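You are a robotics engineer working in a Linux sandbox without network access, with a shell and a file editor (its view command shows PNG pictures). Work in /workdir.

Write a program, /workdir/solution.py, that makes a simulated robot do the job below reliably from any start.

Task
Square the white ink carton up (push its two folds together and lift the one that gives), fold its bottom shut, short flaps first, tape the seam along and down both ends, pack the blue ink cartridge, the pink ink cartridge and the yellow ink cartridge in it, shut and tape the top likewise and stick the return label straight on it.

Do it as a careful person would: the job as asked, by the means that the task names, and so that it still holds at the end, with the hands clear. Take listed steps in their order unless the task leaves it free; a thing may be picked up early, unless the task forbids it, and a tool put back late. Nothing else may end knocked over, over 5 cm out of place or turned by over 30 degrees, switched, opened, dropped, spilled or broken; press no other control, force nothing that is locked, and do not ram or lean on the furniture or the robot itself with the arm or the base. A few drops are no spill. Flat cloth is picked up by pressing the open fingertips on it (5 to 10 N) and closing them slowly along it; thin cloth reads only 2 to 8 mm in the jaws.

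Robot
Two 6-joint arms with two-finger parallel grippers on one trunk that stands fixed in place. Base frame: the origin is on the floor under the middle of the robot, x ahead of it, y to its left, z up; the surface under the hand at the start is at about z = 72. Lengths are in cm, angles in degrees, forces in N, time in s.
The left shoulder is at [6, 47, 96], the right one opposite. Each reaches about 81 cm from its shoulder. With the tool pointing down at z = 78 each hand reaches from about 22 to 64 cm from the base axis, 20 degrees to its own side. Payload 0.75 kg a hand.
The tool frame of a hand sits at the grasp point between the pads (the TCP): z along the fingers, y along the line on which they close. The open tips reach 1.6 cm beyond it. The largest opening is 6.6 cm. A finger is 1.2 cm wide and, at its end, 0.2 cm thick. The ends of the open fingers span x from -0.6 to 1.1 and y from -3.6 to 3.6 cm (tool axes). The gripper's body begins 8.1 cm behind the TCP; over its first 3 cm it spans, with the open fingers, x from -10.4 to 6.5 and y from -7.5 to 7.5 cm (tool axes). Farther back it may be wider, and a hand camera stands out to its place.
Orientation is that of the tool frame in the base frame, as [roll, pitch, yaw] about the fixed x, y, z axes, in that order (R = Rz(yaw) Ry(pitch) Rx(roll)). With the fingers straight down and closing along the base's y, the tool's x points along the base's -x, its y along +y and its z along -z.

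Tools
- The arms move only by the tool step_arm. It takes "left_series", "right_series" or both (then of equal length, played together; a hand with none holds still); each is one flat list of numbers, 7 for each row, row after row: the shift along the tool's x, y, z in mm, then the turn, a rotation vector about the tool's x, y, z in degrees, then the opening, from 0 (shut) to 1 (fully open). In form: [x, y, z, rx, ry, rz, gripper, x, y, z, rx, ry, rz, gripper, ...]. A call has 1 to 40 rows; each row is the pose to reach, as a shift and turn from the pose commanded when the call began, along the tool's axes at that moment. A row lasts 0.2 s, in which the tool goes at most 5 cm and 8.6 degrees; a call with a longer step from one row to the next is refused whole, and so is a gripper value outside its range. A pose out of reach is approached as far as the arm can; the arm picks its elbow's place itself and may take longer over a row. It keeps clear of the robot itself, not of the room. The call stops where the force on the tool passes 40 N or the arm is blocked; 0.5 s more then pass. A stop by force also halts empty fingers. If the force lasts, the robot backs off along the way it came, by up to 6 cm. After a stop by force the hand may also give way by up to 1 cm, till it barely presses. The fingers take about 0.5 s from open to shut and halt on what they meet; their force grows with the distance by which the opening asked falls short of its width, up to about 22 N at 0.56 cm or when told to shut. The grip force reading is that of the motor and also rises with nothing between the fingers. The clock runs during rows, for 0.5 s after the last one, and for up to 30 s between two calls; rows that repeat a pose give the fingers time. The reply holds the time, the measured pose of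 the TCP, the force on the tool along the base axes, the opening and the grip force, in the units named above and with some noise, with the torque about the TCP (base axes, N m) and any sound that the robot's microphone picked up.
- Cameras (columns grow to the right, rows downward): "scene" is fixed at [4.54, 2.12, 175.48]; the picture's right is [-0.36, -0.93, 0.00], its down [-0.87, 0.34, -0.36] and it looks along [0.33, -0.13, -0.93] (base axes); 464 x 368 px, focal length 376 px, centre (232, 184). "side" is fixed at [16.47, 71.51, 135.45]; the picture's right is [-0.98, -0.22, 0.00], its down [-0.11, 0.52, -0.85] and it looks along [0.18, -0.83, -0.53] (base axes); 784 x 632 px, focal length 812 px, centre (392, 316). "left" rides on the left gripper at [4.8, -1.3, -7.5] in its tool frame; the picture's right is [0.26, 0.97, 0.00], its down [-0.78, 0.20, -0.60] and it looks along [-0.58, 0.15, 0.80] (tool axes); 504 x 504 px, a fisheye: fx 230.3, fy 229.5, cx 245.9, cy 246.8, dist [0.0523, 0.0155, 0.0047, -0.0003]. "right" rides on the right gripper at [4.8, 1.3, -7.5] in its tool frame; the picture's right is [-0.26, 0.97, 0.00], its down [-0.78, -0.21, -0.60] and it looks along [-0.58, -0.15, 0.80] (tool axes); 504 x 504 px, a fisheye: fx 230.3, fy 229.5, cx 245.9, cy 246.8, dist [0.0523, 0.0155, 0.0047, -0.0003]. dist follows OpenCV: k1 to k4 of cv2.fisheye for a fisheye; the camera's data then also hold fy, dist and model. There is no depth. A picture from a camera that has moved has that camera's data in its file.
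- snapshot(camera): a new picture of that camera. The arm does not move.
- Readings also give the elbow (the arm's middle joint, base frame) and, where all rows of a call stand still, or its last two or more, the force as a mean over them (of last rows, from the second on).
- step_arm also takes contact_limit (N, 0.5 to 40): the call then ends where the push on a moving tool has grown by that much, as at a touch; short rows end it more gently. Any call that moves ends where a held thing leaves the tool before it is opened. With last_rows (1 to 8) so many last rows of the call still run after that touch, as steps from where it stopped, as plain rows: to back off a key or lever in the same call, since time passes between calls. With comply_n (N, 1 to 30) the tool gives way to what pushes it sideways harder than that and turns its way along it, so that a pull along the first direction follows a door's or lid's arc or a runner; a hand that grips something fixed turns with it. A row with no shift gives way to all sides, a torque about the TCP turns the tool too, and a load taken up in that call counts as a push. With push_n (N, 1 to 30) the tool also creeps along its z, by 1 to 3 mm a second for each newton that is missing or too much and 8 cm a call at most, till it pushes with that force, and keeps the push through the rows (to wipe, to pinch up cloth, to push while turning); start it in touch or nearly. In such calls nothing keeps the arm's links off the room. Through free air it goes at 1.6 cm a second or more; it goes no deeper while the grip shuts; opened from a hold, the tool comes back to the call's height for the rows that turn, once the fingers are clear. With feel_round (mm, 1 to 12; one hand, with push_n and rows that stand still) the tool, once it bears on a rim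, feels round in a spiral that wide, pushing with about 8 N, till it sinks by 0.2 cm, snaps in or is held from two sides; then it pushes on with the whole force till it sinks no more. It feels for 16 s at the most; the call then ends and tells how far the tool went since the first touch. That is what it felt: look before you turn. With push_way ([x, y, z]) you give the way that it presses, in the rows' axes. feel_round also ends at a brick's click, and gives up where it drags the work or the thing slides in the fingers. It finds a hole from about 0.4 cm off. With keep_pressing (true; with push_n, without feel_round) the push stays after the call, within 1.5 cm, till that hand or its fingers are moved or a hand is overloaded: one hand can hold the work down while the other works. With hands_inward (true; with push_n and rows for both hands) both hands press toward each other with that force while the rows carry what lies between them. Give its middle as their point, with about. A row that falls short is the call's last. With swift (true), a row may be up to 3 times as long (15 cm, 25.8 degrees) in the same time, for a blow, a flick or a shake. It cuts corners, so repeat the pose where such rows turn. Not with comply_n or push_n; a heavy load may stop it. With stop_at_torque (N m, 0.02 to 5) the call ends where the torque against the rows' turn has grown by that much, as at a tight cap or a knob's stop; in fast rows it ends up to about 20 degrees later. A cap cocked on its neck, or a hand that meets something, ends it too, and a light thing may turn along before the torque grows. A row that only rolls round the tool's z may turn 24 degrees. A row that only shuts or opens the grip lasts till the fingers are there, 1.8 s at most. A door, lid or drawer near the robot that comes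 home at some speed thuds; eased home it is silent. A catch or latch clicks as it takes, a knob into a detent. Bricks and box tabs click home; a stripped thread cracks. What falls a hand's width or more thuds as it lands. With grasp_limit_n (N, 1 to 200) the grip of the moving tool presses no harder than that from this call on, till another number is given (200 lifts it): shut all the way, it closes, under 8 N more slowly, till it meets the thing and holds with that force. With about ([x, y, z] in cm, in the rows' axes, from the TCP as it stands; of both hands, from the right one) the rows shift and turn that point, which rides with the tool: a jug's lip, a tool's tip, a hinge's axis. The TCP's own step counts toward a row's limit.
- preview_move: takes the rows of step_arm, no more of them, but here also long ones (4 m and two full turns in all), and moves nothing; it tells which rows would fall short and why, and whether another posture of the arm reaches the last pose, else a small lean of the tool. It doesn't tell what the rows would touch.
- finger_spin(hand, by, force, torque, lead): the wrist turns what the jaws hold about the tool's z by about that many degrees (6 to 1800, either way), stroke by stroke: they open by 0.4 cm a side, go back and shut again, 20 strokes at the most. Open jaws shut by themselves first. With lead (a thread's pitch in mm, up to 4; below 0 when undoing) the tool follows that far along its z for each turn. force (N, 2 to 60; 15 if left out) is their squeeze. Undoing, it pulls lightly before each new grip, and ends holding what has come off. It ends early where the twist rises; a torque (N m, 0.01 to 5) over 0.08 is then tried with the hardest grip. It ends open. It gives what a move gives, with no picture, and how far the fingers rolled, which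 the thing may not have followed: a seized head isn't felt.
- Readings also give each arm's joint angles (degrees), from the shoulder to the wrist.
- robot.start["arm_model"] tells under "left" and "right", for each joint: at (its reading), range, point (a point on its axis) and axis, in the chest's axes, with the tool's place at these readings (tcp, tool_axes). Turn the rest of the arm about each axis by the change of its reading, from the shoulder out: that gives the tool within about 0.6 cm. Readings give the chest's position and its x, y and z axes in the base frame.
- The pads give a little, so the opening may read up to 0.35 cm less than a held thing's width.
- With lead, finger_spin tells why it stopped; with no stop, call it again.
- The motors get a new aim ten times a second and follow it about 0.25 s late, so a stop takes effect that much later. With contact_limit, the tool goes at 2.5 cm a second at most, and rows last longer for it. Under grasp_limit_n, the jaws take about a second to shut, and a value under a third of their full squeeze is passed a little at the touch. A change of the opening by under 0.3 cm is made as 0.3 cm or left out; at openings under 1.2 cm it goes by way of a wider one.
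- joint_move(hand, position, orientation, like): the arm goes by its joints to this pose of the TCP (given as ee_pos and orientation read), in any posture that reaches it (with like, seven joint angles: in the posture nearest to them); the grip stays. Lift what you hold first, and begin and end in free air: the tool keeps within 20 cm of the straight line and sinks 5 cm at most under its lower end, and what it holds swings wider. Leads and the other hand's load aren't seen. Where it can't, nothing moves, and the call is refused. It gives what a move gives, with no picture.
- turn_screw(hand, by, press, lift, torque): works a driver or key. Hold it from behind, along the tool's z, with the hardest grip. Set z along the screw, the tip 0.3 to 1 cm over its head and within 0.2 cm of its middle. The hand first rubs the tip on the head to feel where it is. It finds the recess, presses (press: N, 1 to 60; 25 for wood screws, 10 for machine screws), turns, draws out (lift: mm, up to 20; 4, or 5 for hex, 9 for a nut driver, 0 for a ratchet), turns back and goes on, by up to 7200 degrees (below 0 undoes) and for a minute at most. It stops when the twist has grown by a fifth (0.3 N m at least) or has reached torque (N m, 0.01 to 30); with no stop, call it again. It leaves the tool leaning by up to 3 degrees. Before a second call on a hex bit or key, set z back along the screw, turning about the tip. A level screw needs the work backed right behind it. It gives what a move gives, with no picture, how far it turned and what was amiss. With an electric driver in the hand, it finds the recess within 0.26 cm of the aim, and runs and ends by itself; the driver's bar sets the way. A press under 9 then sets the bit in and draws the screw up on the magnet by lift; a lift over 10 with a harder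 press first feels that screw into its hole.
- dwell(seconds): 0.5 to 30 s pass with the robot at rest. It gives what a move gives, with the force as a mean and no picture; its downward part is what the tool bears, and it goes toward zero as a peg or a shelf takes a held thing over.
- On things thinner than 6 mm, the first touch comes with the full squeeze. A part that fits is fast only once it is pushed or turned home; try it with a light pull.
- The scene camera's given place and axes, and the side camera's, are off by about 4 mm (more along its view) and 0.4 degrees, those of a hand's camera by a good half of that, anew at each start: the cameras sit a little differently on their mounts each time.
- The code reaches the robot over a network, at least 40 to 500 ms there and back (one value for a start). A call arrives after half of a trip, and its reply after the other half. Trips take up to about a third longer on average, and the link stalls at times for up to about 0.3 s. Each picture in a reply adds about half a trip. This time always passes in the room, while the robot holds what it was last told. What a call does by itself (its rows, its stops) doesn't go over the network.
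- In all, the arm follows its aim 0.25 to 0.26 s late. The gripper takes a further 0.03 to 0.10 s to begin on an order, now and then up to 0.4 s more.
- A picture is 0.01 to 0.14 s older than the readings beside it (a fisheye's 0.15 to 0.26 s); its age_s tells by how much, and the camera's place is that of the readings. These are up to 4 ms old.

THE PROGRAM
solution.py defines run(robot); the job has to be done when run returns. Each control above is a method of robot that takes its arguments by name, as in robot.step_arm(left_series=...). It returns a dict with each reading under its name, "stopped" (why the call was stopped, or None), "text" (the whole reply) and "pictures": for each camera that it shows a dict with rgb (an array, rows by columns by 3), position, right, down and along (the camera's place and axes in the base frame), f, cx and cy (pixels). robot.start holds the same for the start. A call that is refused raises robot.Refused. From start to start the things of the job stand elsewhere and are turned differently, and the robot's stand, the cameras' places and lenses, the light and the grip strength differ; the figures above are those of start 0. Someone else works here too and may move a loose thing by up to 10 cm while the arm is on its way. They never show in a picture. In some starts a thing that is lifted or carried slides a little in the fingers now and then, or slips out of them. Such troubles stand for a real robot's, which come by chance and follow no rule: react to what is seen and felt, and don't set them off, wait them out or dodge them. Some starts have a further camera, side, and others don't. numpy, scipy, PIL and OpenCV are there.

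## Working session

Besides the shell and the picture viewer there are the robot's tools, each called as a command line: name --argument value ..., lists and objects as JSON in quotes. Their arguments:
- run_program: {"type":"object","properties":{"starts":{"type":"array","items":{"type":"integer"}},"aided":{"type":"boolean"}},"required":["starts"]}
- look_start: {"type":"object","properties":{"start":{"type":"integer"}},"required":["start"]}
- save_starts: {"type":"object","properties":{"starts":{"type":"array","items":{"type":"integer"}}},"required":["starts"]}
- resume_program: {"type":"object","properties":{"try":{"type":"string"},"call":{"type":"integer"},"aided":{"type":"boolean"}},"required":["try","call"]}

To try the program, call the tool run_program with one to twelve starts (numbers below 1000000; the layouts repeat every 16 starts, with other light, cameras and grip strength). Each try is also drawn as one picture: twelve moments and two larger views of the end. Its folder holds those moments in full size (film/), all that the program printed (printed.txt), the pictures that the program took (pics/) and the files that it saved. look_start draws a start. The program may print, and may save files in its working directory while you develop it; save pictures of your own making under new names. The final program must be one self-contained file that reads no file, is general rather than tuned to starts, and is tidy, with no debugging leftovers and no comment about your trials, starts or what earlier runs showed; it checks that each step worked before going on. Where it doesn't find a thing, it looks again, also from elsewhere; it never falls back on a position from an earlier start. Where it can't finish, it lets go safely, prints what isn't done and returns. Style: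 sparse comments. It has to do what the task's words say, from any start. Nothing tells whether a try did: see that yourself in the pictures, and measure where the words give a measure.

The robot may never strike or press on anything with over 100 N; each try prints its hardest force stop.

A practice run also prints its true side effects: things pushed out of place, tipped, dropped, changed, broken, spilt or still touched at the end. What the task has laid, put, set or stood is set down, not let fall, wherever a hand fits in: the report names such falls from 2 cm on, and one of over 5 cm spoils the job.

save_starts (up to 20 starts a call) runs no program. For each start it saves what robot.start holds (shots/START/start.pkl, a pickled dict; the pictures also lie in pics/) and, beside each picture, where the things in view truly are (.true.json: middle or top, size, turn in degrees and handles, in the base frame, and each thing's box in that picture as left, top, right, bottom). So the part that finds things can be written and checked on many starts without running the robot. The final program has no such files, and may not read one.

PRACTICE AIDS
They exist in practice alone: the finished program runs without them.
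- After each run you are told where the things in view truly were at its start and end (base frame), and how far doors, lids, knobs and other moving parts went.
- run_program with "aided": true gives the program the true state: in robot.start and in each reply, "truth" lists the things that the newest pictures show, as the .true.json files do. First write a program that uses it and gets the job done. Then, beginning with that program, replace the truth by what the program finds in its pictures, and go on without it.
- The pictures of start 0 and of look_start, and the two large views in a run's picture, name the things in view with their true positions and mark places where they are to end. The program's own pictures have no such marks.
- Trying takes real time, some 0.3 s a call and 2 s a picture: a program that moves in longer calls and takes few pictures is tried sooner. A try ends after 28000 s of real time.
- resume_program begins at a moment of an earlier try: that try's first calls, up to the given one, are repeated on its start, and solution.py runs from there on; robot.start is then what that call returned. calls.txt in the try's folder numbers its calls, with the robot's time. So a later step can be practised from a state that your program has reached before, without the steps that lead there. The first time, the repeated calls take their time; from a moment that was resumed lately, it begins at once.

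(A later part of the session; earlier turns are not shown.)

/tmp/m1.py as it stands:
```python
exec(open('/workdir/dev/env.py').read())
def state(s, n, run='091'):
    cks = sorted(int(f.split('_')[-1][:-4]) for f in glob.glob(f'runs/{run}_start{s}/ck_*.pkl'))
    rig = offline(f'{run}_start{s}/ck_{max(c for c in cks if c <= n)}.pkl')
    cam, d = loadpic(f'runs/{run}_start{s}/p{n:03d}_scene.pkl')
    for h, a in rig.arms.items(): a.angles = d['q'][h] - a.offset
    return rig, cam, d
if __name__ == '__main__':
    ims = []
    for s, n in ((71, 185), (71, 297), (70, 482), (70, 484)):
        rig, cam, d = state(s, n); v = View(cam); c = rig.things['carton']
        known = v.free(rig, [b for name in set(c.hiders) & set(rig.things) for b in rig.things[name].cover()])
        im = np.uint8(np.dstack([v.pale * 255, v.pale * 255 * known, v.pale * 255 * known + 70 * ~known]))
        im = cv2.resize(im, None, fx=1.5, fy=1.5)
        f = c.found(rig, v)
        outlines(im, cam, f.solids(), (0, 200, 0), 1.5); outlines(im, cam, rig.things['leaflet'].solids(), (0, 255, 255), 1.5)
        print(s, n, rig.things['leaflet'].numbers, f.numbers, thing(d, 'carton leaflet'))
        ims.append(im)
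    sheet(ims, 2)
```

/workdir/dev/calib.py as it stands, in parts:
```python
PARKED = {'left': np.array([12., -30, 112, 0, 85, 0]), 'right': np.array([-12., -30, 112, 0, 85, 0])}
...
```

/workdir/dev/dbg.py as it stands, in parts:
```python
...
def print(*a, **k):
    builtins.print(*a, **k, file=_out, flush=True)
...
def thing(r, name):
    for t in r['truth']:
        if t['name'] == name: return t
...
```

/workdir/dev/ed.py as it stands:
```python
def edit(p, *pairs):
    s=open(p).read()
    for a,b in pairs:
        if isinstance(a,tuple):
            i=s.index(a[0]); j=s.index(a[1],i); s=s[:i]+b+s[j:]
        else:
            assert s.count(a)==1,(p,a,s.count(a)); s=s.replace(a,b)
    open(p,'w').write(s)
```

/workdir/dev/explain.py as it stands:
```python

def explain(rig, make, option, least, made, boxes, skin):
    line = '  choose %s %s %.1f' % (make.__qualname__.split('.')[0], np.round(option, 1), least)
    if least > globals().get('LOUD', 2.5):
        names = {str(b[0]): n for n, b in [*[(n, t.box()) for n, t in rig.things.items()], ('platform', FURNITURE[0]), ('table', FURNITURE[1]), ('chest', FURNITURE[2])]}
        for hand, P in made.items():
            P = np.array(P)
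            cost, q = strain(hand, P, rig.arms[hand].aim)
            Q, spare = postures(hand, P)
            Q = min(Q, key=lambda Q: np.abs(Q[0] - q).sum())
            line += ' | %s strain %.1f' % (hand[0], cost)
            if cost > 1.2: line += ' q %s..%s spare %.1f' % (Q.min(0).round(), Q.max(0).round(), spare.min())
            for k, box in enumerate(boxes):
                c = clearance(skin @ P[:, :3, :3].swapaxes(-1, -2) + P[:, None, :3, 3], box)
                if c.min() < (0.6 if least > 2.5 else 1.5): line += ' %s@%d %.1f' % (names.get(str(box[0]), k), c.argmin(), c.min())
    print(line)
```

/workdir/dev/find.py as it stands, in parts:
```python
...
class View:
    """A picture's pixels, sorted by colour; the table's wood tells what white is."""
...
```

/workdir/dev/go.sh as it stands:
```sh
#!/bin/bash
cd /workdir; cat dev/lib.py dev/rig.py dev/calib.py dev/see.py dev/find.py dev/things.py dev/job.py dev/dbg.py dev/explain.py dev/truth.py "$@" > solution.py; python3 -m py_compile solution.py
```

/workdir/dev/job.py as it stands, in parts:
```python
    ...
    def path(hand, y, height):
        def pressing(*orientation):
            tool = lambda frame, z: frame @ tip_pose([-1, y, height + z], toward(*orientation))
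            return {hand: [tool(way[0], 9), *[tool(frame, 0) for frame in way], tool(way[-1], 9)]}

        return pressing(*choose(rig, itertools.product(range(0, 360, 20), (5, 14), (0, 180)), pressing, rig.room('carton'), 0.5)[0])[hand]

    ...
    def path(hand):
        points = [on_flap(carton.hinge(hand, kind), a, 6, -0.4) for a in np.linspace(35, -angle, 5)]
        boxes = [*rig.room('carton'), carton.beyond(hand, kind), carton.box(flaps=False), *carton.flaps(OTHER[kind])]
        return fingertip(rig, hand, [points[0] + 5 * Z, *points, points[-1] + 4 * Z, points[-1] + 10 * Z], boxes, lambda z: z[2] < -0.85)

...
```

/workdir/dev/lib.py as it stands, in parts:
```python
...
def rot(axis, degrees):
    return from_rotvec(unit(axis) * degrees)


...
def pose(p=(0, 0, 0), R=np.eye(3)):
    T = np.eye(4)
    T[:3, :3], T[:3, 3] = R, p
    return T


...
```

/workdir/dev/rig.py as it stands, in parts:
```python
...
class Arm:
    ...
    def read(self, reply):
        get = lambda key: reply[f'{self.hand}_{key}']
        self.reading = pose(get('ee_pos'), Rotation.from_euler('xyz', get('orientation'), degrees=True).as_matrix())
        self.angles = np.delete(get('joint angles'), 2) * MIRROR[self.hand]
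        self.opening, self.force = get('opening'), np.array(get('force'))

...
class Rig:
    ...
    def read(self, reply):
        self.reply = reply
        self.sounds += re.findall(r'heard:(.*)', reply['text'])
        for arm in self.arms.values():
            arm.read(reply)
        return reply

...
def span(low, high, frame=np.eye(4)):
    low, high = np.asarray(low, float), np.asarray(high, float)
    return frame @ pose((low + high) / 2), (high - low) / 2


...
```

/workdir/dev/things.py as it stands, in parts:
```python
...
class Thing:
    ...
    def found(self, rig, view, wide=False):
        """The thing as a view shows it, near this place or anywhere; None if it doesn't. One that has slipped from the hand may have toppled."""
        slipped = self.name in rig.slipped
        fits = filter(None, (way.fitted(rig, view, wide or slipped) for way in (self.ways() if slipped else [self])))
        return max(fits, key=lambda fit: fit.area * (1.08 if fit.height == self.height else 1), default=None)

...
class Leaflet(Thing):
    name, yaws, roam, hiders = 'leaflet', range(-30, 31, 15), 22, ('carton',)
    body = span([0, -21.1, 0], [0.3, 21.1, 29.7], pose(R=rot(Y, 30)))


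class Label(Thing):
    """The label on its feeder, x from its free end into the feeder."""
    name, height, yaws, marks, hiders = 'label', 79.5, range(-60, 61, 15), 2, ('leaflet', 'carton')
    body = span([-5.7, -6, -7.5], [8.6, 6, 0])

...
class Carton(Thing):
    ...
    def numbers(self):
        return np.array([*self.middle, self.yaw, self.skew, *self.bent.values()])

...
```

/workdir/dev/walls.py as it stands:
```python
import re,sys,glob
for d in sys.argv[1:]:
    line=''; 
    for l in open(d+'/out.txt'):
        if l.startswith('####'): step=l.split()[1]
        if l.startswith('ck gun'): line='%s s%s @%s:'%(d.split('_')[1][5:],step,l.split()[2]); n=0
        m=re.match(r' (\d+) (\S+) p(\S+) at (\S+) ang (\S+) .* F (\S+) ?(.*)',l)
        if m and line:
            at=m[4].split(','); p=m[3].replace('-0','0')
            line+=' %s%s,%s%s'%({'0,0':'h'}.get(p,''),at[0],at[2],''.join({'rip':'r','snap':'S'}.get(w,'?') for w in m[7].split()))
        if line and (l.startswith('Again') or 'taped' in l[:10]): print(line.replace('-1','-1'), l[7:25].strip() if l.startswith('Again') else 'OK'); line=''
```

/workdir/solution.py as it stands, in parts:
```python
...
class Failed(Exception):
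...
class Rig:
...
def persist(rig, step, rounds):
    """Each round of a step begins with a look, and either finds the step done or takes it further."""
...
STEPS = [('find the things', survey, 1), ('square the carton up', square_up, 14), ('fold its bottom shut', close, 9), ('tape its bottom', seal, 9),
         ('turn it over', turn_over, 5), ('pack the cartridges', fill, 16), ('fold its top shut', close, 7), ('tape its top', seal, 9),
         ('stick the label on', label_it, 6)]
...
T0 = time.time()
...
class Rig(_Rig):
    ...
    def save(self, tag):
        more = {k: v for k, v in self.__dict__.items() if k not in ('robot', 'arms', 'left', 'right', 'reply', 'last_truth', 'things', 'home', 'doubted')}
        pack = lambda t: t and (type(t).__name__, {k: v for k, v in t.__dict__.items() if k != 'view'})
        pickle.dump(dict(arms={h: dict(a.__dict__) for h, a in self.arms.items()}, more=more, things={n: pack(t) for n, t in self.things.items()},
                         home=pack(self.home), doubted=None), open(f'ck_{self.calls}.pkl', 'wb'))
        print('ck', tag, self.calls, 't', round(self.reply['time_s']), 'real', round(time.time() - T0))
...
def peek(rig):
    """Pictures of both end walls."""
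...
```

```bash
cd /workdir; python3 dev/walls.py runs/091_start* | python3 -c "
import sys,re
for l in sys.stdin:
    head=l.split(':')[0]; i=[m.start() for m in re.finditer(r' h1[345]\.',l)]
    print(head, l[i[0]:].rstrip()[:260] if i else l[-100:].rstrip())
"
```

```text
33 s3 @208  h15.4,-1.6 h12.8,-1.8 h13.4,-0.1 12.2,-2.4rr 12.1,-3.8 12.3,-5.5r 12.3,-6.5 12.3,-6.4 12.9,-6.2S h-14.2,6.4 OK
33 s7 @466  h14.5,-0.7 h13.2,-0.7 12.8,-2.4r 13.0,-2.4 13.1,-6.2rSr 13.1,-8.0r 13.1,-7.9 14.4,-7.5 15.2,-7.0 h-14.4,5.9S OK
36 s3 @213  h15.6,-2.0 h13.3,-0.9 12.2,-2.0r 12.2,-3.1 12.1,-5.5r 12.2,-7.3 12.6,-7.2 13.3,-6.8 14.4,-6.2 h-14.1,6.2S OK
36 s7 @473  h13.8,0.3 h13.3,-0.8 12.6,-2.2 h14.3,-1.4 h13.3,-1.7 h13.1,-0.9 12.7,-1.4 h14.5,-2.0 h13.2,-1.7 12.5,-2.6r 12.6,-2.9 12.6,-6.1rSr 12.7,-8.2r 12.9,-7.9 14.0,-7.4 14.9,-6.8 h-14.6,6.2S OK
41 s3 @205  h15.6,-1.7r h13.2,-0.8r 12.6,-3.2 12.6,-2.8 12.6,-5.6r 12.7,-7.5 12.9,-7.5 13.7,-6.9 14.1,-6.6 h-14.2,5.9S OK
42 s3 @205  h14.2,-0.4 h13.2,-0.9 12.1,-2.8 h14.3,-2.3 h13.2,-1.2 12.2,-1.3r 12.1,-4.0r 12.2,-6.1 12.1,-7.8 12.4,-7.7 13.2,-7.4 14.2,-7.0 h-15.4,5.4S OK
42 s7 @470  h13.8,0.1 h13.1,-0.7 13.0,-2.0r 13.0,-2.6 12.9,-6.2rSr 12.8,-7.9r 13.3,-7.9 14.5,-7.6 15.4,-7.1 h-14.2,5.9S OK
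44 s3 @203  h14.8,-1.1 h13.0,-0.8 12.3,-2.7r 12.3,-2.8 12.3,-5.7r 12.3,-7.5 12.2,-7.4 13.4,-6.6 14.1,-6.2 h-14.3,6.1S OK
45 s3 @205  h15.4,-1.6 h13.1,-1.0 12.7,-2.9 h14.5,-2.1 h13.3,-1.2 12.7,-1.4 h14.4,-2.0 h13.1,-1.4 12.8,-2.0 h14.1,-1.4 h13.4,-1.3 12.8,-1.8 h14.5,-2.2 h13.0,-1.3 h-14.1,7.4S the tape does not
45 s3 @296  h15.6,-2.1 h13.5,-0.8 11.6,-2.4r 11.7,-2.9 11.8,-5.6r 11.9,-7.4 11.9,-7.3 12.6,-6.7 13.7,-6.3 h-14.7,6.4S OK
45 s7 @552  h15.2,-1.2 h13.1,-0.8 12.8,-2.8 h14.9,-2.1 h13.2,-1.3 12.8,-1.0r 12.8,-3.8r 12.8,-5.9rSr 12.8,-7.5r 12.9,-7.4 13.7,-7.0 14.5,-6.6 h-14.2,5.8S OK
46 s3 @252  h14.0,0.7 h13.2,-0.7 12.0,-1.8r 12.1,-2.6r 12.0,-5.9r 12.0,-7.7 12.0,-7.5 13.1,-6.9 14.0,-6.4 h-14.6,5.6S OK
47 s3 @253  h14.7,-0.9 h13.1,-1.0 13.0,-2.9 h14.8,-1.9r h13.4,-1.3r 13.4,-1.0 13.3,-3.7r 13.3,-6.3r 13.2,-7.9 13.3,-7.6 14.3,-7.0 15.2,-6.5 h-14.5,5.6S OK
47 s7 @512  h15.0,-1.5 h13.2,-0.7 12.7,-1.8r 12.9,-2.3 13.1,-6.1rSr 12.8,-8.0r 13.2,-7.5 14.1,-6.9 15.1,-6.5 h-14.4,5.5S OK
53 s3 @209  h15.5,-2.0 h13.2,-0.7 12.1,-2.6r 12.3,-3.0 12.3,-5.7r 12.3,-7.3 12.5,-7.3 13.3,-6.9 13.9,-6.5 h-14.4,6.0S OK
66 s3 @207  h15.4,-2.1 h13.4,-0.2 12.3,-2.2r 12.3,-3.2 12.3,-5.6r 12.3,-7.1 12.3,-7.2 13.2,-6.8 14.0,-6.5 h-14.1,6.1S OK
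66 s7 @456  h13.9,0.2 h13.4,-0.8 12.9,-2.0r 12.9,-2.7 12.9,-6.1rSr 12.8,-7.8r 13.1,-7.7 14.0,-7.4 15.0,-6.9 h-14.0,5.9S OK
70 s3 @215  h14.1,-0.4 h13.1,-1.0 12.5,-2.9 h14.6,-2.1 h13.3,-1.5 12.6,-1.5 h14.4,-2.2 h13.2,-1.5 12.7,-2.3r 12.6,-2.6 12.6,-6.2r 12.6,-8.1 12.9,-8.1 14.0,-7.5 15.3,-7.1 h-15.5,5.6S OK
71 s3 @218  h14.3,-0.3r h13.2,-1.2r 12.7,-1.8r 12.8,-2.7r 12.7,-5.3r 12.7,-7.2 12.8,-7.4 13.6,-7.0 14.4,-6.6 h-14.5,5.9S OK
71 s3 @317  h14.4,-1.3 h13.8,-1.1 h13.1,-5.6 h12.9,-3.2 12.0,-6.5 h14.1,-8.8S h13.3,-7.8S h13.4,-1.0S 11.4,-7.8S h12.8,-12.3 h12.7,-2.8 h12.3,-2.9 h12.3,-2.3 11.8,-4.4 h14.4,-5.8 h12.9,-6.0 h12.9,-3.0 h13.2,-0.5 11.5,-5.4 h14.6,-7.0 h12.8,-6.7 h13.0,-1.9 h12.9,-0.9 h12.7
```

```bash
cd /workdir; cat > /tmp/m4.py <<'E'
exec(open('/tmp/m1.py').read().split("if __name__")[0])
import re
for s in map(int, sys.argv[1:]):
    txt = open(f'runs/091_start{s}/out.txt').read()
    ns = [int(f.split('/p')[-1][:3]) for f in sorted(glob.glob(f'runs/091_start{s}/p???_scene.pkl'))]
    leaf, out = None, []
    for n in ns:
        if n < 30: continue
        rig, cam, d = state(s, n)
        if np.abs(rig.right.q - PARKED['right']).max() > 8 or np.abs(rig.left.q - PARKED['left']).max() > 8: continue
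        leaf = leaf or rig.things['leaflet']
        rig.things['leaflet'] = leaf
        leaf = leaf.found(rig, View(cam)) or leaf
        t = thing(d, 'carton leaflet')
        out.append('%d:%.0f,%.0f,%.0f' % (n, *leaf.numbers))
    print(s, t and (t['centre'], t['yaw']), ' '.join(out))
E
(python3 /tmp/m4.py 70 36 & python3 /tmp/m4.py 71 45; wait) 2>&1 | cut -c1-700
```

```text
71 None 30:65,-17,-7 40:65,-17,-7 62:65,-17,-7 80:65,-17,-7 100:65,-17,-7 102:65,-17,-7 112:65,-17,-7 160:65,-17,-7 185:65,-17,-7 187:65,-17,-7 198:65,-17,-7 205:65,-17,-7 297:65,-17,-7 304:65,-17,-7
45 None 30:64,-7,1 40:64,-7,1 62:64,-7,1 80:64,-7,0 100:64,-7,0 102:64,-7,0 112:64,-7,0 158:64,-7,0 183:64,-7,0 185:64,-7,0 192:64,-7,0 283:64,-7,0 365:64,-7,0 373:64,-7,0 399:64,-7,0 401:64,-7,0 411:64,-7,0 422:64,-7,0 430:64,-7,0 438:64,-7,0 454:64,-7,0 460:64,-7,0 475:64,-7,0 491:64,-7,0 493:64,-7,0 530:64,-7,0 532:64,-7,0 539:64,-7,0 627:64,-7,0 635:64,-7,0 685:64,-7,0
70 None 30:65,-8,-0 40:65,-8,0 62:65,-8,0 68:51,-18,54 85:59,-13,25 105:65,-8,0 107:65,-8,0 117:65,-8,-0 163:65,-8,-0 188:65,-8,-0 190:65,-8,-0 201:65,-8,-0 318:65,-8,-0 326:65,-8,-0 352:65,-8,-0 354:65,-8,-0 365:65,-8,-0 372:65,-8,0 380:65,-8,-0 388:65,-8,-0 397:65,-8,-0 413:65,-8,-0 437:65,-8,-0 453:65,-8,-0 469:65,-8,-0 471:65,-8,-0 482:65,-8,-0 488:40,-15,42 492:39,-15,42
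36 None 30:64,-7,1 40:64,-7,1 62:64,-7,2 80:64,-7,1 100:64,-7,1 102:64,-7,1 108:64,-7,1 117:64,-7,0 165:64,-7,0 190:64,-7,1 192:64,-7,1 199:64,-7,1 284:64,-7,1 292:64,-7,1 314:64,-7,1 316:64,-7,1 326:64,-7,1 337:64,-7,1 345:64,-7,1 353:64,-7,1 369:64,-7,1 385:64,-7,1 401:64,-7,1 403:64,-7,1 414:64,-7,1 451:64,-7,1 453:64,-7,1 460:64,-7,1 560:64,-7,1 568:64,-7,1 618:64,-7,1
```

```bash
cd /workdir; python3 - <<'E'
import sys; sys.path.insert(0,'dev')
from ed import edit
edit('dev/things.py',
("""    body = span([0, -21.1, 0], [0.3, 21.1, 29.7], pose(R=rot(Y, 30)))
""", """    body = span([0, -21.1, 0], [0.3, 21.1, 29.7], pose(R=rot(Y, 30)))

    def found(self, rig, view, wide=False):
        \"\"\"Little of it may be in view, so a fit that has turned away has rather caught the carton.\"\"\"
        seen = super().found(rig, view, wide)
        return seen if wide or seen and abs(seen.numbers[2] - self.numbers[2]) < 10 else None
"""))
E
python3 /tmp/m4.py 70 2>&1 | cut -c1-600; python3 /tmp/t5.py 2>&1 | grep -cE '^=='; cat dev/lib.py dev/calib.py dev/see.py
```

```text
70 None 30:65,-8,-0 40:65,-8,0 62:65,-8,0 68:65,-8,0 85:65,-8,-1 105:65,-8,0 107:65,-8,0 117:65,-8,-0 163:65,-8,-0 188:65,-8,-0 190:65,-8,-0 201:65,-8,-0 318:65,-8,-0 326:65,-8,-0 352:65,-8,0 354:65,-8,-0 365:65,-8,-0 372:65,-8,0 380:65,-8,-0 388:65,-8,0 397:65,-8,0 413:65,-8,-0 437:65,-8,-0 453:65,-8,-0 469:65,-8,-0 471:65,-8,-0 482:65,-8,-0 488:65,-8,-0 492:65,-8,-0
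20
import collections
import contextlib
import itertools
import math
import re

import cv2
import numpy as np
from scipy.optimize import least_squares
from scipy.spatial.transform import Rotation

HANDS = ('left', 'right')
X, Y, Z = np.eye(3)
TABLE = 72.
TIP = np.array([0.35, 0, 1.6])


def unit(v):
    v = np.asarray(v, float)
    return v / np.linalg.norm(v)


def from_rotvec(v):
    return cv2.Rodrigues(np.radians(np.asarray(v, float)))[0]


def rot(axis, degrees):
    return from_rotvec(unit(axis) * degrees)


def rotvec(R):
    return Rotation.from_matrix(R).as_rotvec(degrees=True)


def pose(p=(0, 0, 0), R=np.eye(3)):
    T = np.eye(4)
    T[:3, :3], T[:3, 3] = R, p
    return T


def nudge(x):
    return pose(x[:3], from_rotvec(x[3:6]))


def inverse(T):
    return pose(-T[:3, :3].T @ T[:3, 3], T[:3, :3].T)


def apply(T, points):
    return np.asarray(points, float) @ T[:3, :3].T + T[:3, 3]


def shifted(T, d):
    return pose(T[:3, 3] + d, T[:3, :3])


def aim(z, x):
    """Tool axes with the fingers along z and the tool's x as near to x as can be."""
    z = unit(z)
    x = unit(np.asarray(x, float) - z * np.dot(x, z))
    return np.column_stack([x, np.cross(z, x), z])


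def blend(A, B, s):
    turn = rotvec(A[:3, :3].T @ B[:3, :3])
    return pose(A[:3, 3] + s * (B[:3, 3] - A[:3, 3]), A[:3, :3] @ from_rotvec(s * turn))


def gap(A, B):
    alike = ((A[:3, :3] * B[:3, :3]).sum() - 1) / 2
    return np.linalg.norm(A[:3, 3] - B[:3, 3]), math.degrees(math.acos(min(1, max(-1, alike))))


def sin(degrees):
    return math.sin(math.radians(degrees))


def cos(degrees):
    return math.cos(math.radians(degrees))


def heading(v):
    return math.degrees(math.atan2(v[1], v[0]))


def placed(x, y, z, yaw):
    return pose([x, y, z], rot(Z, yaw))


def wrap(degrees, period=360):
    return (degrees + period / 2) % period - period / 2


UPPER, FORE, HAND, CRANK = 30.59, 30.0, 19.97, 11.23
LIMITS = np.array([[-175, 175], [-104, 70], [2, 178], [-175, 175], [-105, 126], [-175, 175]], float)
TOOL_AT_ZERO = np.array([[0, 0, 1], [0, 1, 0], [-1, 0, 0]], float)
SHOULDER = {'left': np.array([6., 47, 96]), 'right': np.array([6., -47, 96])}
MIRROR = {'left': np.array([-1, 1, 1, -1, 1, -1]), 'right': np.ones(6)}


def chain(hand, q):
    """The tool's pose, and each joint's point and axis."""
    R0 = rot(Z, q[0])
    s = SHOULDER[hand]
    elbow = s + R0 @ rot(Y, q[1] + CRANK) @ Z * UPPER
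    R2 = R0 @ rot(Y, q[1] + q[2] - 90)
    wrist = elbow + R2 @ X * FORE
    R3 = R2 @ rot(X, q[3])
    R5 = R3 @ rot(Y, q[4]) @ rot(X, q[5])
    points = np.array([s, s, elbow, wrist, wrist, wrist])
    axes = np.array([Z, R0 @ Y, R0 @ Y, R2 @ X, R3 @ Y, R5 @ X])
    return pose(wrist + R5 @ X * HAND, R5 @ TOOL_AT_ZERO), points, axes


def postures(hand, T):
    """Joint angles for poses, with the wrist bent either way, and the reach to spare in cm."""
    w = T[..., :3, 3] - HAND * T[..., :3, 2] - SHOULDER[hand]
    waist, d = np.arctan2(w[..., 1], w[..., 0]), np.linalg.norm(w, axis=-1)
    rise, spare = np.arcsin(w[..., 2] / d), UPPER + FORE - d
    corner = lambda a, b: np.arccos(np.clip((a * a + d * d - b * b) / (2 * a * d), -1, 1))
    shoulder = math.pi / 2 - rise - corner(UPPER, FORE) - math.radians(CRANK)
    slope = corner(FORE, UPPER) - rise
    fore = Rotation.from_euler('ZY', np.column_stack([waist.ravel(), slope.ravel()])).as_matrix()
    M = fore.reshape(*d.shape, 3, 3).swapaxes(-1, -2) @ T[..., :3, :3] @ TOOL_AT_ZERO.T
    q = np.degrees(np.stack([waist, shoulder, slope + math.pi / 2 - shoulder, np.arctan2(M[..., 1, 0], -M[..., 2, 0]),
                             np.arccos(np.clip(M[..., 0, 0], -1, 1)), np.arctan2(M[..., 0, 1], M[..., 0, 2])], -1))
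    return np.stack([q, wrap(q * [1, 1, 1, 1, -1, 1] + [0, 0, 0, 180, 0, 180])]), spare


def solve_joints(hand, T, near):
    return min(near + wrap(postures(hand, T)[0] - near), key=lambda q: np.abs(q - near).sum())


class Camera:
    def __init__(self, picture):
        self.rgb = picture.get('rgb')
        axes = np.column_stack([picture['right'], picture['down'], picture['along']])
        self.T = pose(picture['position'], Rotation.from_matrix(axes).as_matrix())
        self.focal = np.array([picture['f'], picture.get('fy', picture['f'])])
        self.centre = np.array([picture['cx'], picture['cy']])
        self.dist = np.array(picture['dist']) if picture.get('model') == 'fisheye' else None

    def bent(self, angle):
        return angle * (1 + sum(k * angle**(2 * i + 2) for i, k in enumerate(self.dist)))

    def project(self, points):
        p = apply(inverse(self.T), points)
        if self.dist is None:
            return p[..., :2] / p[..., 2:] * self.focal + self.centre
        r = np.maximum(np.linalg.norm(p[..., :2], axis=-1, keepdims=True), 1e-9)
        return p[..., :2] / r * self.bent(np.arctan2(r, p[..., 2:])) * self.focal + self.centre

    def rays(self, pixels):
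        u = (np.asarray(pixels, float) - self.centre) / self.focal
        r = np.maximum(np.linalg.norm(u, axis=-1, keepdims=True), 1e-9)
        if self.dist is None:
            angle = np.arctan(r)
        else:
            table = np.linspace(0, 1.7, 400)
            angle = np.interp(r, self.bent(table), table)
        return np.concatenate([u / r * np.sin(angle), np.cos(angle)], -1) @ self.T[:3, :3].T

    def on_plane(self, pixels, point, normal=Z):
        d = self.rays(pixels)
        o = self.T[:3, 3]
        return o + d * (np.dot(np.asarray(point) - o, normal) / (d @ normal))[..., None]

    def sample(self, points, image=None):
        uv = self.project(points).astype(np.float32)
        return cv2.remap(self.rgb if image is None else image, uv[..., 0], uv[..., 1], cv2.INTER_LINEAR)


PARKED = {'left': np.array([12., -30, 112, 0, 85, 0]), 'right': np.array([-12., -30, 112, 0, 85, 0])}
SURVEY = [(-7, -15, 128, 0, 55, -100), (0, -5, 125, 45, 55, -90), (15, 5, 118, 55, 50, -20), (28, 2, 118, 30, 35, 40),
          (36, 22, 71, 0, 92, 115), (42, 8, 100, 0, 55, 10), (48, 4, 118, -50, 50, 70), (22, -15, 128, -35, 60, 125)]
GRAIN_SCALE = 6
GRAIN_GRID = np.dstack(np.meshgrid(np.arange(16, 92, 1 / GRAIN_SCALE), np.arange(-76, 76, 1 / GRAIN_SCALE), TABLE, indexing='ij'))
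FINGER_CORNERS = np.array([[0.9, -3.3, 1.6], [0.9, 3.3, 1.6]])


def blur(image, sigma):
    return cv2.GaussianBlur(image, (0, 0), sigma)


def is_wood(rgb):
    """Under any colour cast the wood is far warmer than white and grey things."""
    r, g, b = cv2.split(np.log(rgb + np.float32(4)))
    warm = (r - b > 0.7) & (g > b) & (r > 4)
    return (r - b > np.median((r - b)[warm]) - 0.5) & (np.abs(r - g - np.median((r - g)[warm])) < 0.3) & (r > 4) if warm.any() else warm


def grain(camera):
    """The table's grain as seen from straight above, and where it is seen."""
    image = camera.sample(GRAIN_GRID)
    mask = cv2.morphologyEx(is_wood(image).astype(np.uint8), cv2.MORPH_CLOSE, np.ones((3, 3)))
    mask = cv2.erode(mask, np.ones((7, 7))).astype(np.float32)
    rays = camera.T[:3, 3] - GRAIN_GRID
    mask *= rays[..., 2] / (rays**2).sum(2) * camera.focal[0] > (1.3 if camera.dist is None else 2)
    smooth = lambda a, sigma: blur(a * mask, sigma) / (blur(mask, sigma) + 1e-3)
    shade = np.log(image[..., :2].astype(np.float32).sum(2) + 20)
    bands = smooth(shade, 1) - smooth(shade, 6)
    return bands / np.sqrt(smooth(bands**2, 12) + 1e-5) * mask, mask


def match_grain(view, chart, half, search):
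    """Places in a view, the same places in the chart, and weights that are low along the grain."""
    found = []
    padded = np.pad(chart[0], search)
    for i in range(half, view[0].shape[0] - half, 20):
        for j in range(half, view[0].shape[1] - half, 20):
            patch = np.s_[i - half:i + half + 1, j - half:j + half + 1]
            if view[1][patch].mean() < 0.6 or chart[1][patch].mean() < 0.5:
                continue
            region = padded[i - half:i + half + 1 + 2 * search, j - half:j + half + 1 + 2 * search]
            scores = cv2.matchTemplate(region, view[0][patch], cv2.TM_CCORR_NORMED)
            _, top, _, (v, u) = cv2.minMaxLoc(scores)
            if top < 0.35 or min(u, v) == 0 or max(u, v) == 2 * search:
                continue
            n = scores[u - 1:u + 2, v - 1:v + 2]
            cross = (n[0, 0] + n[2, 2] - n[0, 2] - n[2, 0]) / 4
            curvature = -np.array([[n[0, 1] + n[2, 1] - 2 * top, cross], [cross, n[1, 0] + n[1, 2] - 2 * top]])
            sharp, axes = np.linalg.eigh(curvature)
            if sharp[0] > 1e-6:
                d = np.linalg.solve(curvature, [(n[2, 1] - n[0, 1]) / 2, (n[1, 2] - n[1, 0]) / 2]).clip(-1, 1)
                d = np.append(d + [u - search, v - search], 0) / GRAIN_SCALE
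                found.append((GRAIN_GRID[i, j], GRAIN_GRID[i, j] + d, (axes * (sharp / sharp[1])**0.75) @ axes.T * top))
    return [np.array(column) for column in zip(*found)]


def finger_corners(views):
    """The pixels of the open fingers' corners: they are what stays dark in all views."""
    bright = np.max([view.rgb.max(2) for view in views], 0).astype(np.float32)
    found = []
    for corner in FINGER_CORNERS:
        u, v = views[0].project(apply(views[0].T @ inverse(views[0].in_hand), corner)).round().astype(int)
        window = cv2.resize(bright[v - 25:v + 25, u - 25:u + 25], None, fx=4, fy=4)
        rows, columns = np.nonzero(window < np.percentile(window, [8, 60]).mean())
        k = np.argmax(-np.sign(corner[1]) * columns - 1.5 * rows)
        found.append((np.array([columns[k], rows[k]]) + 0.5) / 4 - 0.5 + [u - 25, v - 25])
    return np.array(found)


def fit_arms(scene, views):
    """Joint offsets, camera mounts and the scene camera's error that make all views of the grain agree."""
    scale = np.r_[[0.4] * 6, np.tile(np.r_[[1] * 3, [3] * 3, [0.25] * 6], 2)]
    corners = {hand: finger_corners([view for view in views if view.name == hand]) for hand in HANDS}
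    given = scene.T

    def place(u):
        x = u * scale
        arms = {hand: (p[:6], nudge(p[6:])) for hand, p in zip(HANDS, x[6:].reshape(2, 12))}
        scene.T = given @ nudge(x)
        for view in views:
            view.tool = chain(view.name, view.angles + arms[view.name][0])[0]
            view.T = view.tool @ arms[view.name][1] @ view.in_hand
        return arms

    def residuals(u):
        place(u)
        errors = [np.einsum('nij,nj->ni', weights, (view.on_plane(seen, Z * TABLE) - scene.on_plane(charted, Z * TABLE))[:, :2]).ravel() / spread
                  for view, seen, charted, weights in pairs]
        for hand in HANDS:
            view = next(view for view in views if view.name == hand)
            errors += [(view.project(apply(view.tool, FINGER_CORNERS)) - corners[hand]).ravel() / 3] * 12
        return np.concatenate(errors + [u / 2] * 4)

    u = np.zeros(len(scale))
    for half, search, spread in ((30, 40, 1.), (30, 18, 0.4), (22, 7, 0.25), (20, 3, 0.2)):
        chart, pairs = grain(scene), []
        for view in views:
            found = match_grain(grain(view), chart, half, search)
            if found:
                pairs.append((view, view.project(found[0]), scene.project(found[1]), found[2]))
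        u = least_squares(residuals, u, loss='cauchy', max_nfev=15).x
        arms = place(u)
    counts = {hand: sum(len(p[1]) for p in pairs if p[0].name == hand) for hand in HANDS}
    good = min(counts.values()) > 60 and np.median(np.abs(residuals(u))) * spread < 0.05
    print(counts, np.median(np.abs(residuals(u))) * spread, (u * scale)[:6], '\n', (u * scale)[6:].reshape(2, 12))
    place(u)
    return good, arms, inverse(given) @ scene.T


def calibrate(rig):
    rig.go(**PARKED, grip={'left': 1, 'right': 1}, speed=4, hold=1)
    scene, views = rig.picture('scene'), []
    for angles in SURVEY:
        rig.go(**{hand: angles * MIRROR[hand] for hand in HANDS}, speed=4, hold=1)
        views += [rig.picture(hand) for hand in HANDS]
    good, arms, rig.scene_fix = fit_arms(scene, views)
    for hand, arm in rig.arms.items():
        arm.offset, arm.mount = arms[hand]
        arm.aim = arm.aim + arm.offset
    return good


def ramp(values, low, high):
    return np.clip((values - low) / (high - low), 0, 1).astype(np.float32)


def corners(box):
    frame, half = box
    return apply(frame, half * list(itertools.product((-1, 1), repeat=3)))


def disc(x, y, radius, *heights):
    return np.array([[x + radius * cos(a), y + radius * sin(a), z] for a in range(0, 360, 12) for z in heights])


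def outline(camera, solids):
    """Points on the joint outline of convex solids, and points just ahead of them, as weights on all their corners."""
    points, total = np.vstack(solids), sum(map(len, solids))
    view = apply(inverse(camera.T), points)
    flat, pixels = (1000 * view[:, :2] / view[:, 2:]).astype(np.float32), camera.project(points)
    firsts = np.cumsum([0, *map(len, solids)])
    hulls = [first + cv2.convexHull(flat[first:last], returnPoints=False).ravel() for first, last in zip(firsts, firsts[1:])]
    here, ahead = [], []
    for rim in hulls:
        for i, j in zip(rim, np.roll(rim, -1)):
            count = round(np.linalg.norm(pixels[i] - pixels[j]) / 2.5)
            a, b = np.eye(1, total, i)[0], np.eye(1, total, j)[0]
            for t in (np.arange(count) + 0.5) / max(count, 1):
                p = (a + t * (b - a)) @ view
                if all(other is rim or cv2.pointPolygonTest(flat[other], tuple(1000 * p[:2] / p[2]), True) < -1 for other in hulls):
                    here.append(a + t * (b - a))
                    ahead.append(a + (t + 0.01) * (b - a))
    return np.array(here), np.array(ahead)


def fit_outline(camera, likeness, solids, x, usual, spread, searches):
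    """Adjusts the numbers that place some solids till these cover what is bright; gives also the share of outline found."""
    for search in searches:
        here, ahead = outline(camera, solids(x))
        seen = lambda weights, x: camera.project(weights @ np.vstack(solids(x)))
        pixels = seen(here, x)
        normals = (seen(ahead, x) - pixels) @ [[0, -1], [1, 0]]
        normals /= np.linalg.norm(normals, axis=1, keepdims=True)
        steps = np.arange(-search - 1.5, search + 1.6, 0.25)
        across = (pixels[:, None] + steps[:, None] * normals[:, None]).astype(np.float32)
        profiles = cv2.remap(likeness, across[..., 0], across[..., 1], cv2.INTER_LINEAR, borderValue=math.nan)
        drops = np.nan_to_num(sum(profiles[:, k:k - 12] - profiles[:, 12 - k:len(steps) - k] for k in range(5)) / 5)
        best = (drops * (1 - 0.25 * (steps[6:-6] / search)**2)).argmax(1)
        weights = ramp(drops.max(1), 0.15, 0.5)
        targets = pixels + steps[6 + best, None] * normals
        errors = lambda x: ((seen(here, x) - targets) * normals).sum(1)
        x = least_squares(lambda x: np.r_[weights * errors(x), *[(x - usual) / spread / 3] * 9], x, loss='cauchy', f_scale=search / 4, x_scale=spread, max_nfev=12).x
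    return x, np.mean(weights * (np.abs(errors(x)) < 1.2))


def coolness(camera):
    """High for blue, zero for grey and low for wood and tape; unknown outside a fisheye's circle."""
    r, g, b = cv2.split(blur(camera.rgb.astype(np.float32), 0.7))
    ratio = (b - r) / (b + r + 15)
    if camera.dist is not None:
        ratio[np.hypot(*(np.indices(r.shape) - camera.centre[::-1, None, None])) > camera.bent(1.09) * camera.focal[1]] = math.nan
    return ratio


def rounded(box, radius):
    frame, half = box
    return np.vstack([corners((frame, half - radius * (1 - unit(way)))) for way in itertools.product((0, 1), repeat=3) if any(way)])


ROLLER = 1.2
GUN_BLUE = [rounded(span([-29.4, 2.16, -1.4], [-16.35, 4.3, 1.5]), 0.4), disc(-10.54, 5.95, 3.67, 2.52)]


HANGING_GUN = np.array([42, 0, 0, 0, 18.8, 1.5])


def see_held_gun(rig, last):
    """The gun's frame, which lies in its roller, in the tool's, and the numbers that give it; the handle turns, slides and twists between the pads."""
    camera, tool = rig.picture('right'), rig.right.at
    hold = lambda x: pose([0.35, x[1], 0.5], rot(Y, -x[0]) @ rot(Z, x[2]) @ rot(X, x[3] + 180)) @ pose([x[4], -3.25, x[5]])
    solids, likeness, searches = lambda x: [apply(tool @ hold(x), part) for part in GUN_BLUE], coolness(camera), (40, 25, 12, 6, 3, 2)
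    fit = lambda x, first: fit_outline(camera, likeness, solids, x, np.r_[x[0], HANGING_GUN[1:]], [10, 0.2, 4, 3, 0.5, 0.5], searches[first:])
    best = lambda *fits: max(fits, key=lambda fit: fit[1])
    x, share = best(fit(last, 3), *[fit(np.r_[last[0] + more, HANGING_GUN[1:]], 0) for more in ((4, -8, -22) if last is HANGING_GUN else (0,))])
    x, share = best((x, share * 1.05), *[fit(np.r_[x[0] + more, x[1:4], HANGING_GUN[4:]], 2) for more in (-5, 5)])
    rig.fitted = np.r_[x, share]  #D
    return hold(x), x
```

```bash
cd /workdir; cat > dev/e61.py <<'E'
def run(robot):
    for k, n in ((1, 10), (2, 7), (3, 6), (4, 4), (5, 12), (6, 6), (7, 6), (8, 4)):
        STEPS[k] = (*STEPS[k][:2], n)
    rig = Rig(robot)
    for k, (name, step, rounds) in enumerate(STEPS):
        print('####', k, name)
        def timed(rig):
            if time.time() - T0 > 4300: raise Failed('real time')
            return step(rig)
        try: persist(rig, timed, rounds)
        except Failed as why: return print('FAILED', why)
        if k in (3, 7): peek(rig)
        rig.save('after %d' % k)
E
bash dev/go.sh dev/e61.py; for f in job rig things find; do cp dev/$f.py dev/${f}_092.py; done; python3 -m pyflakes solution.py 2>&1 | head
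```

```text
python3.13: No module named pyflakes
```

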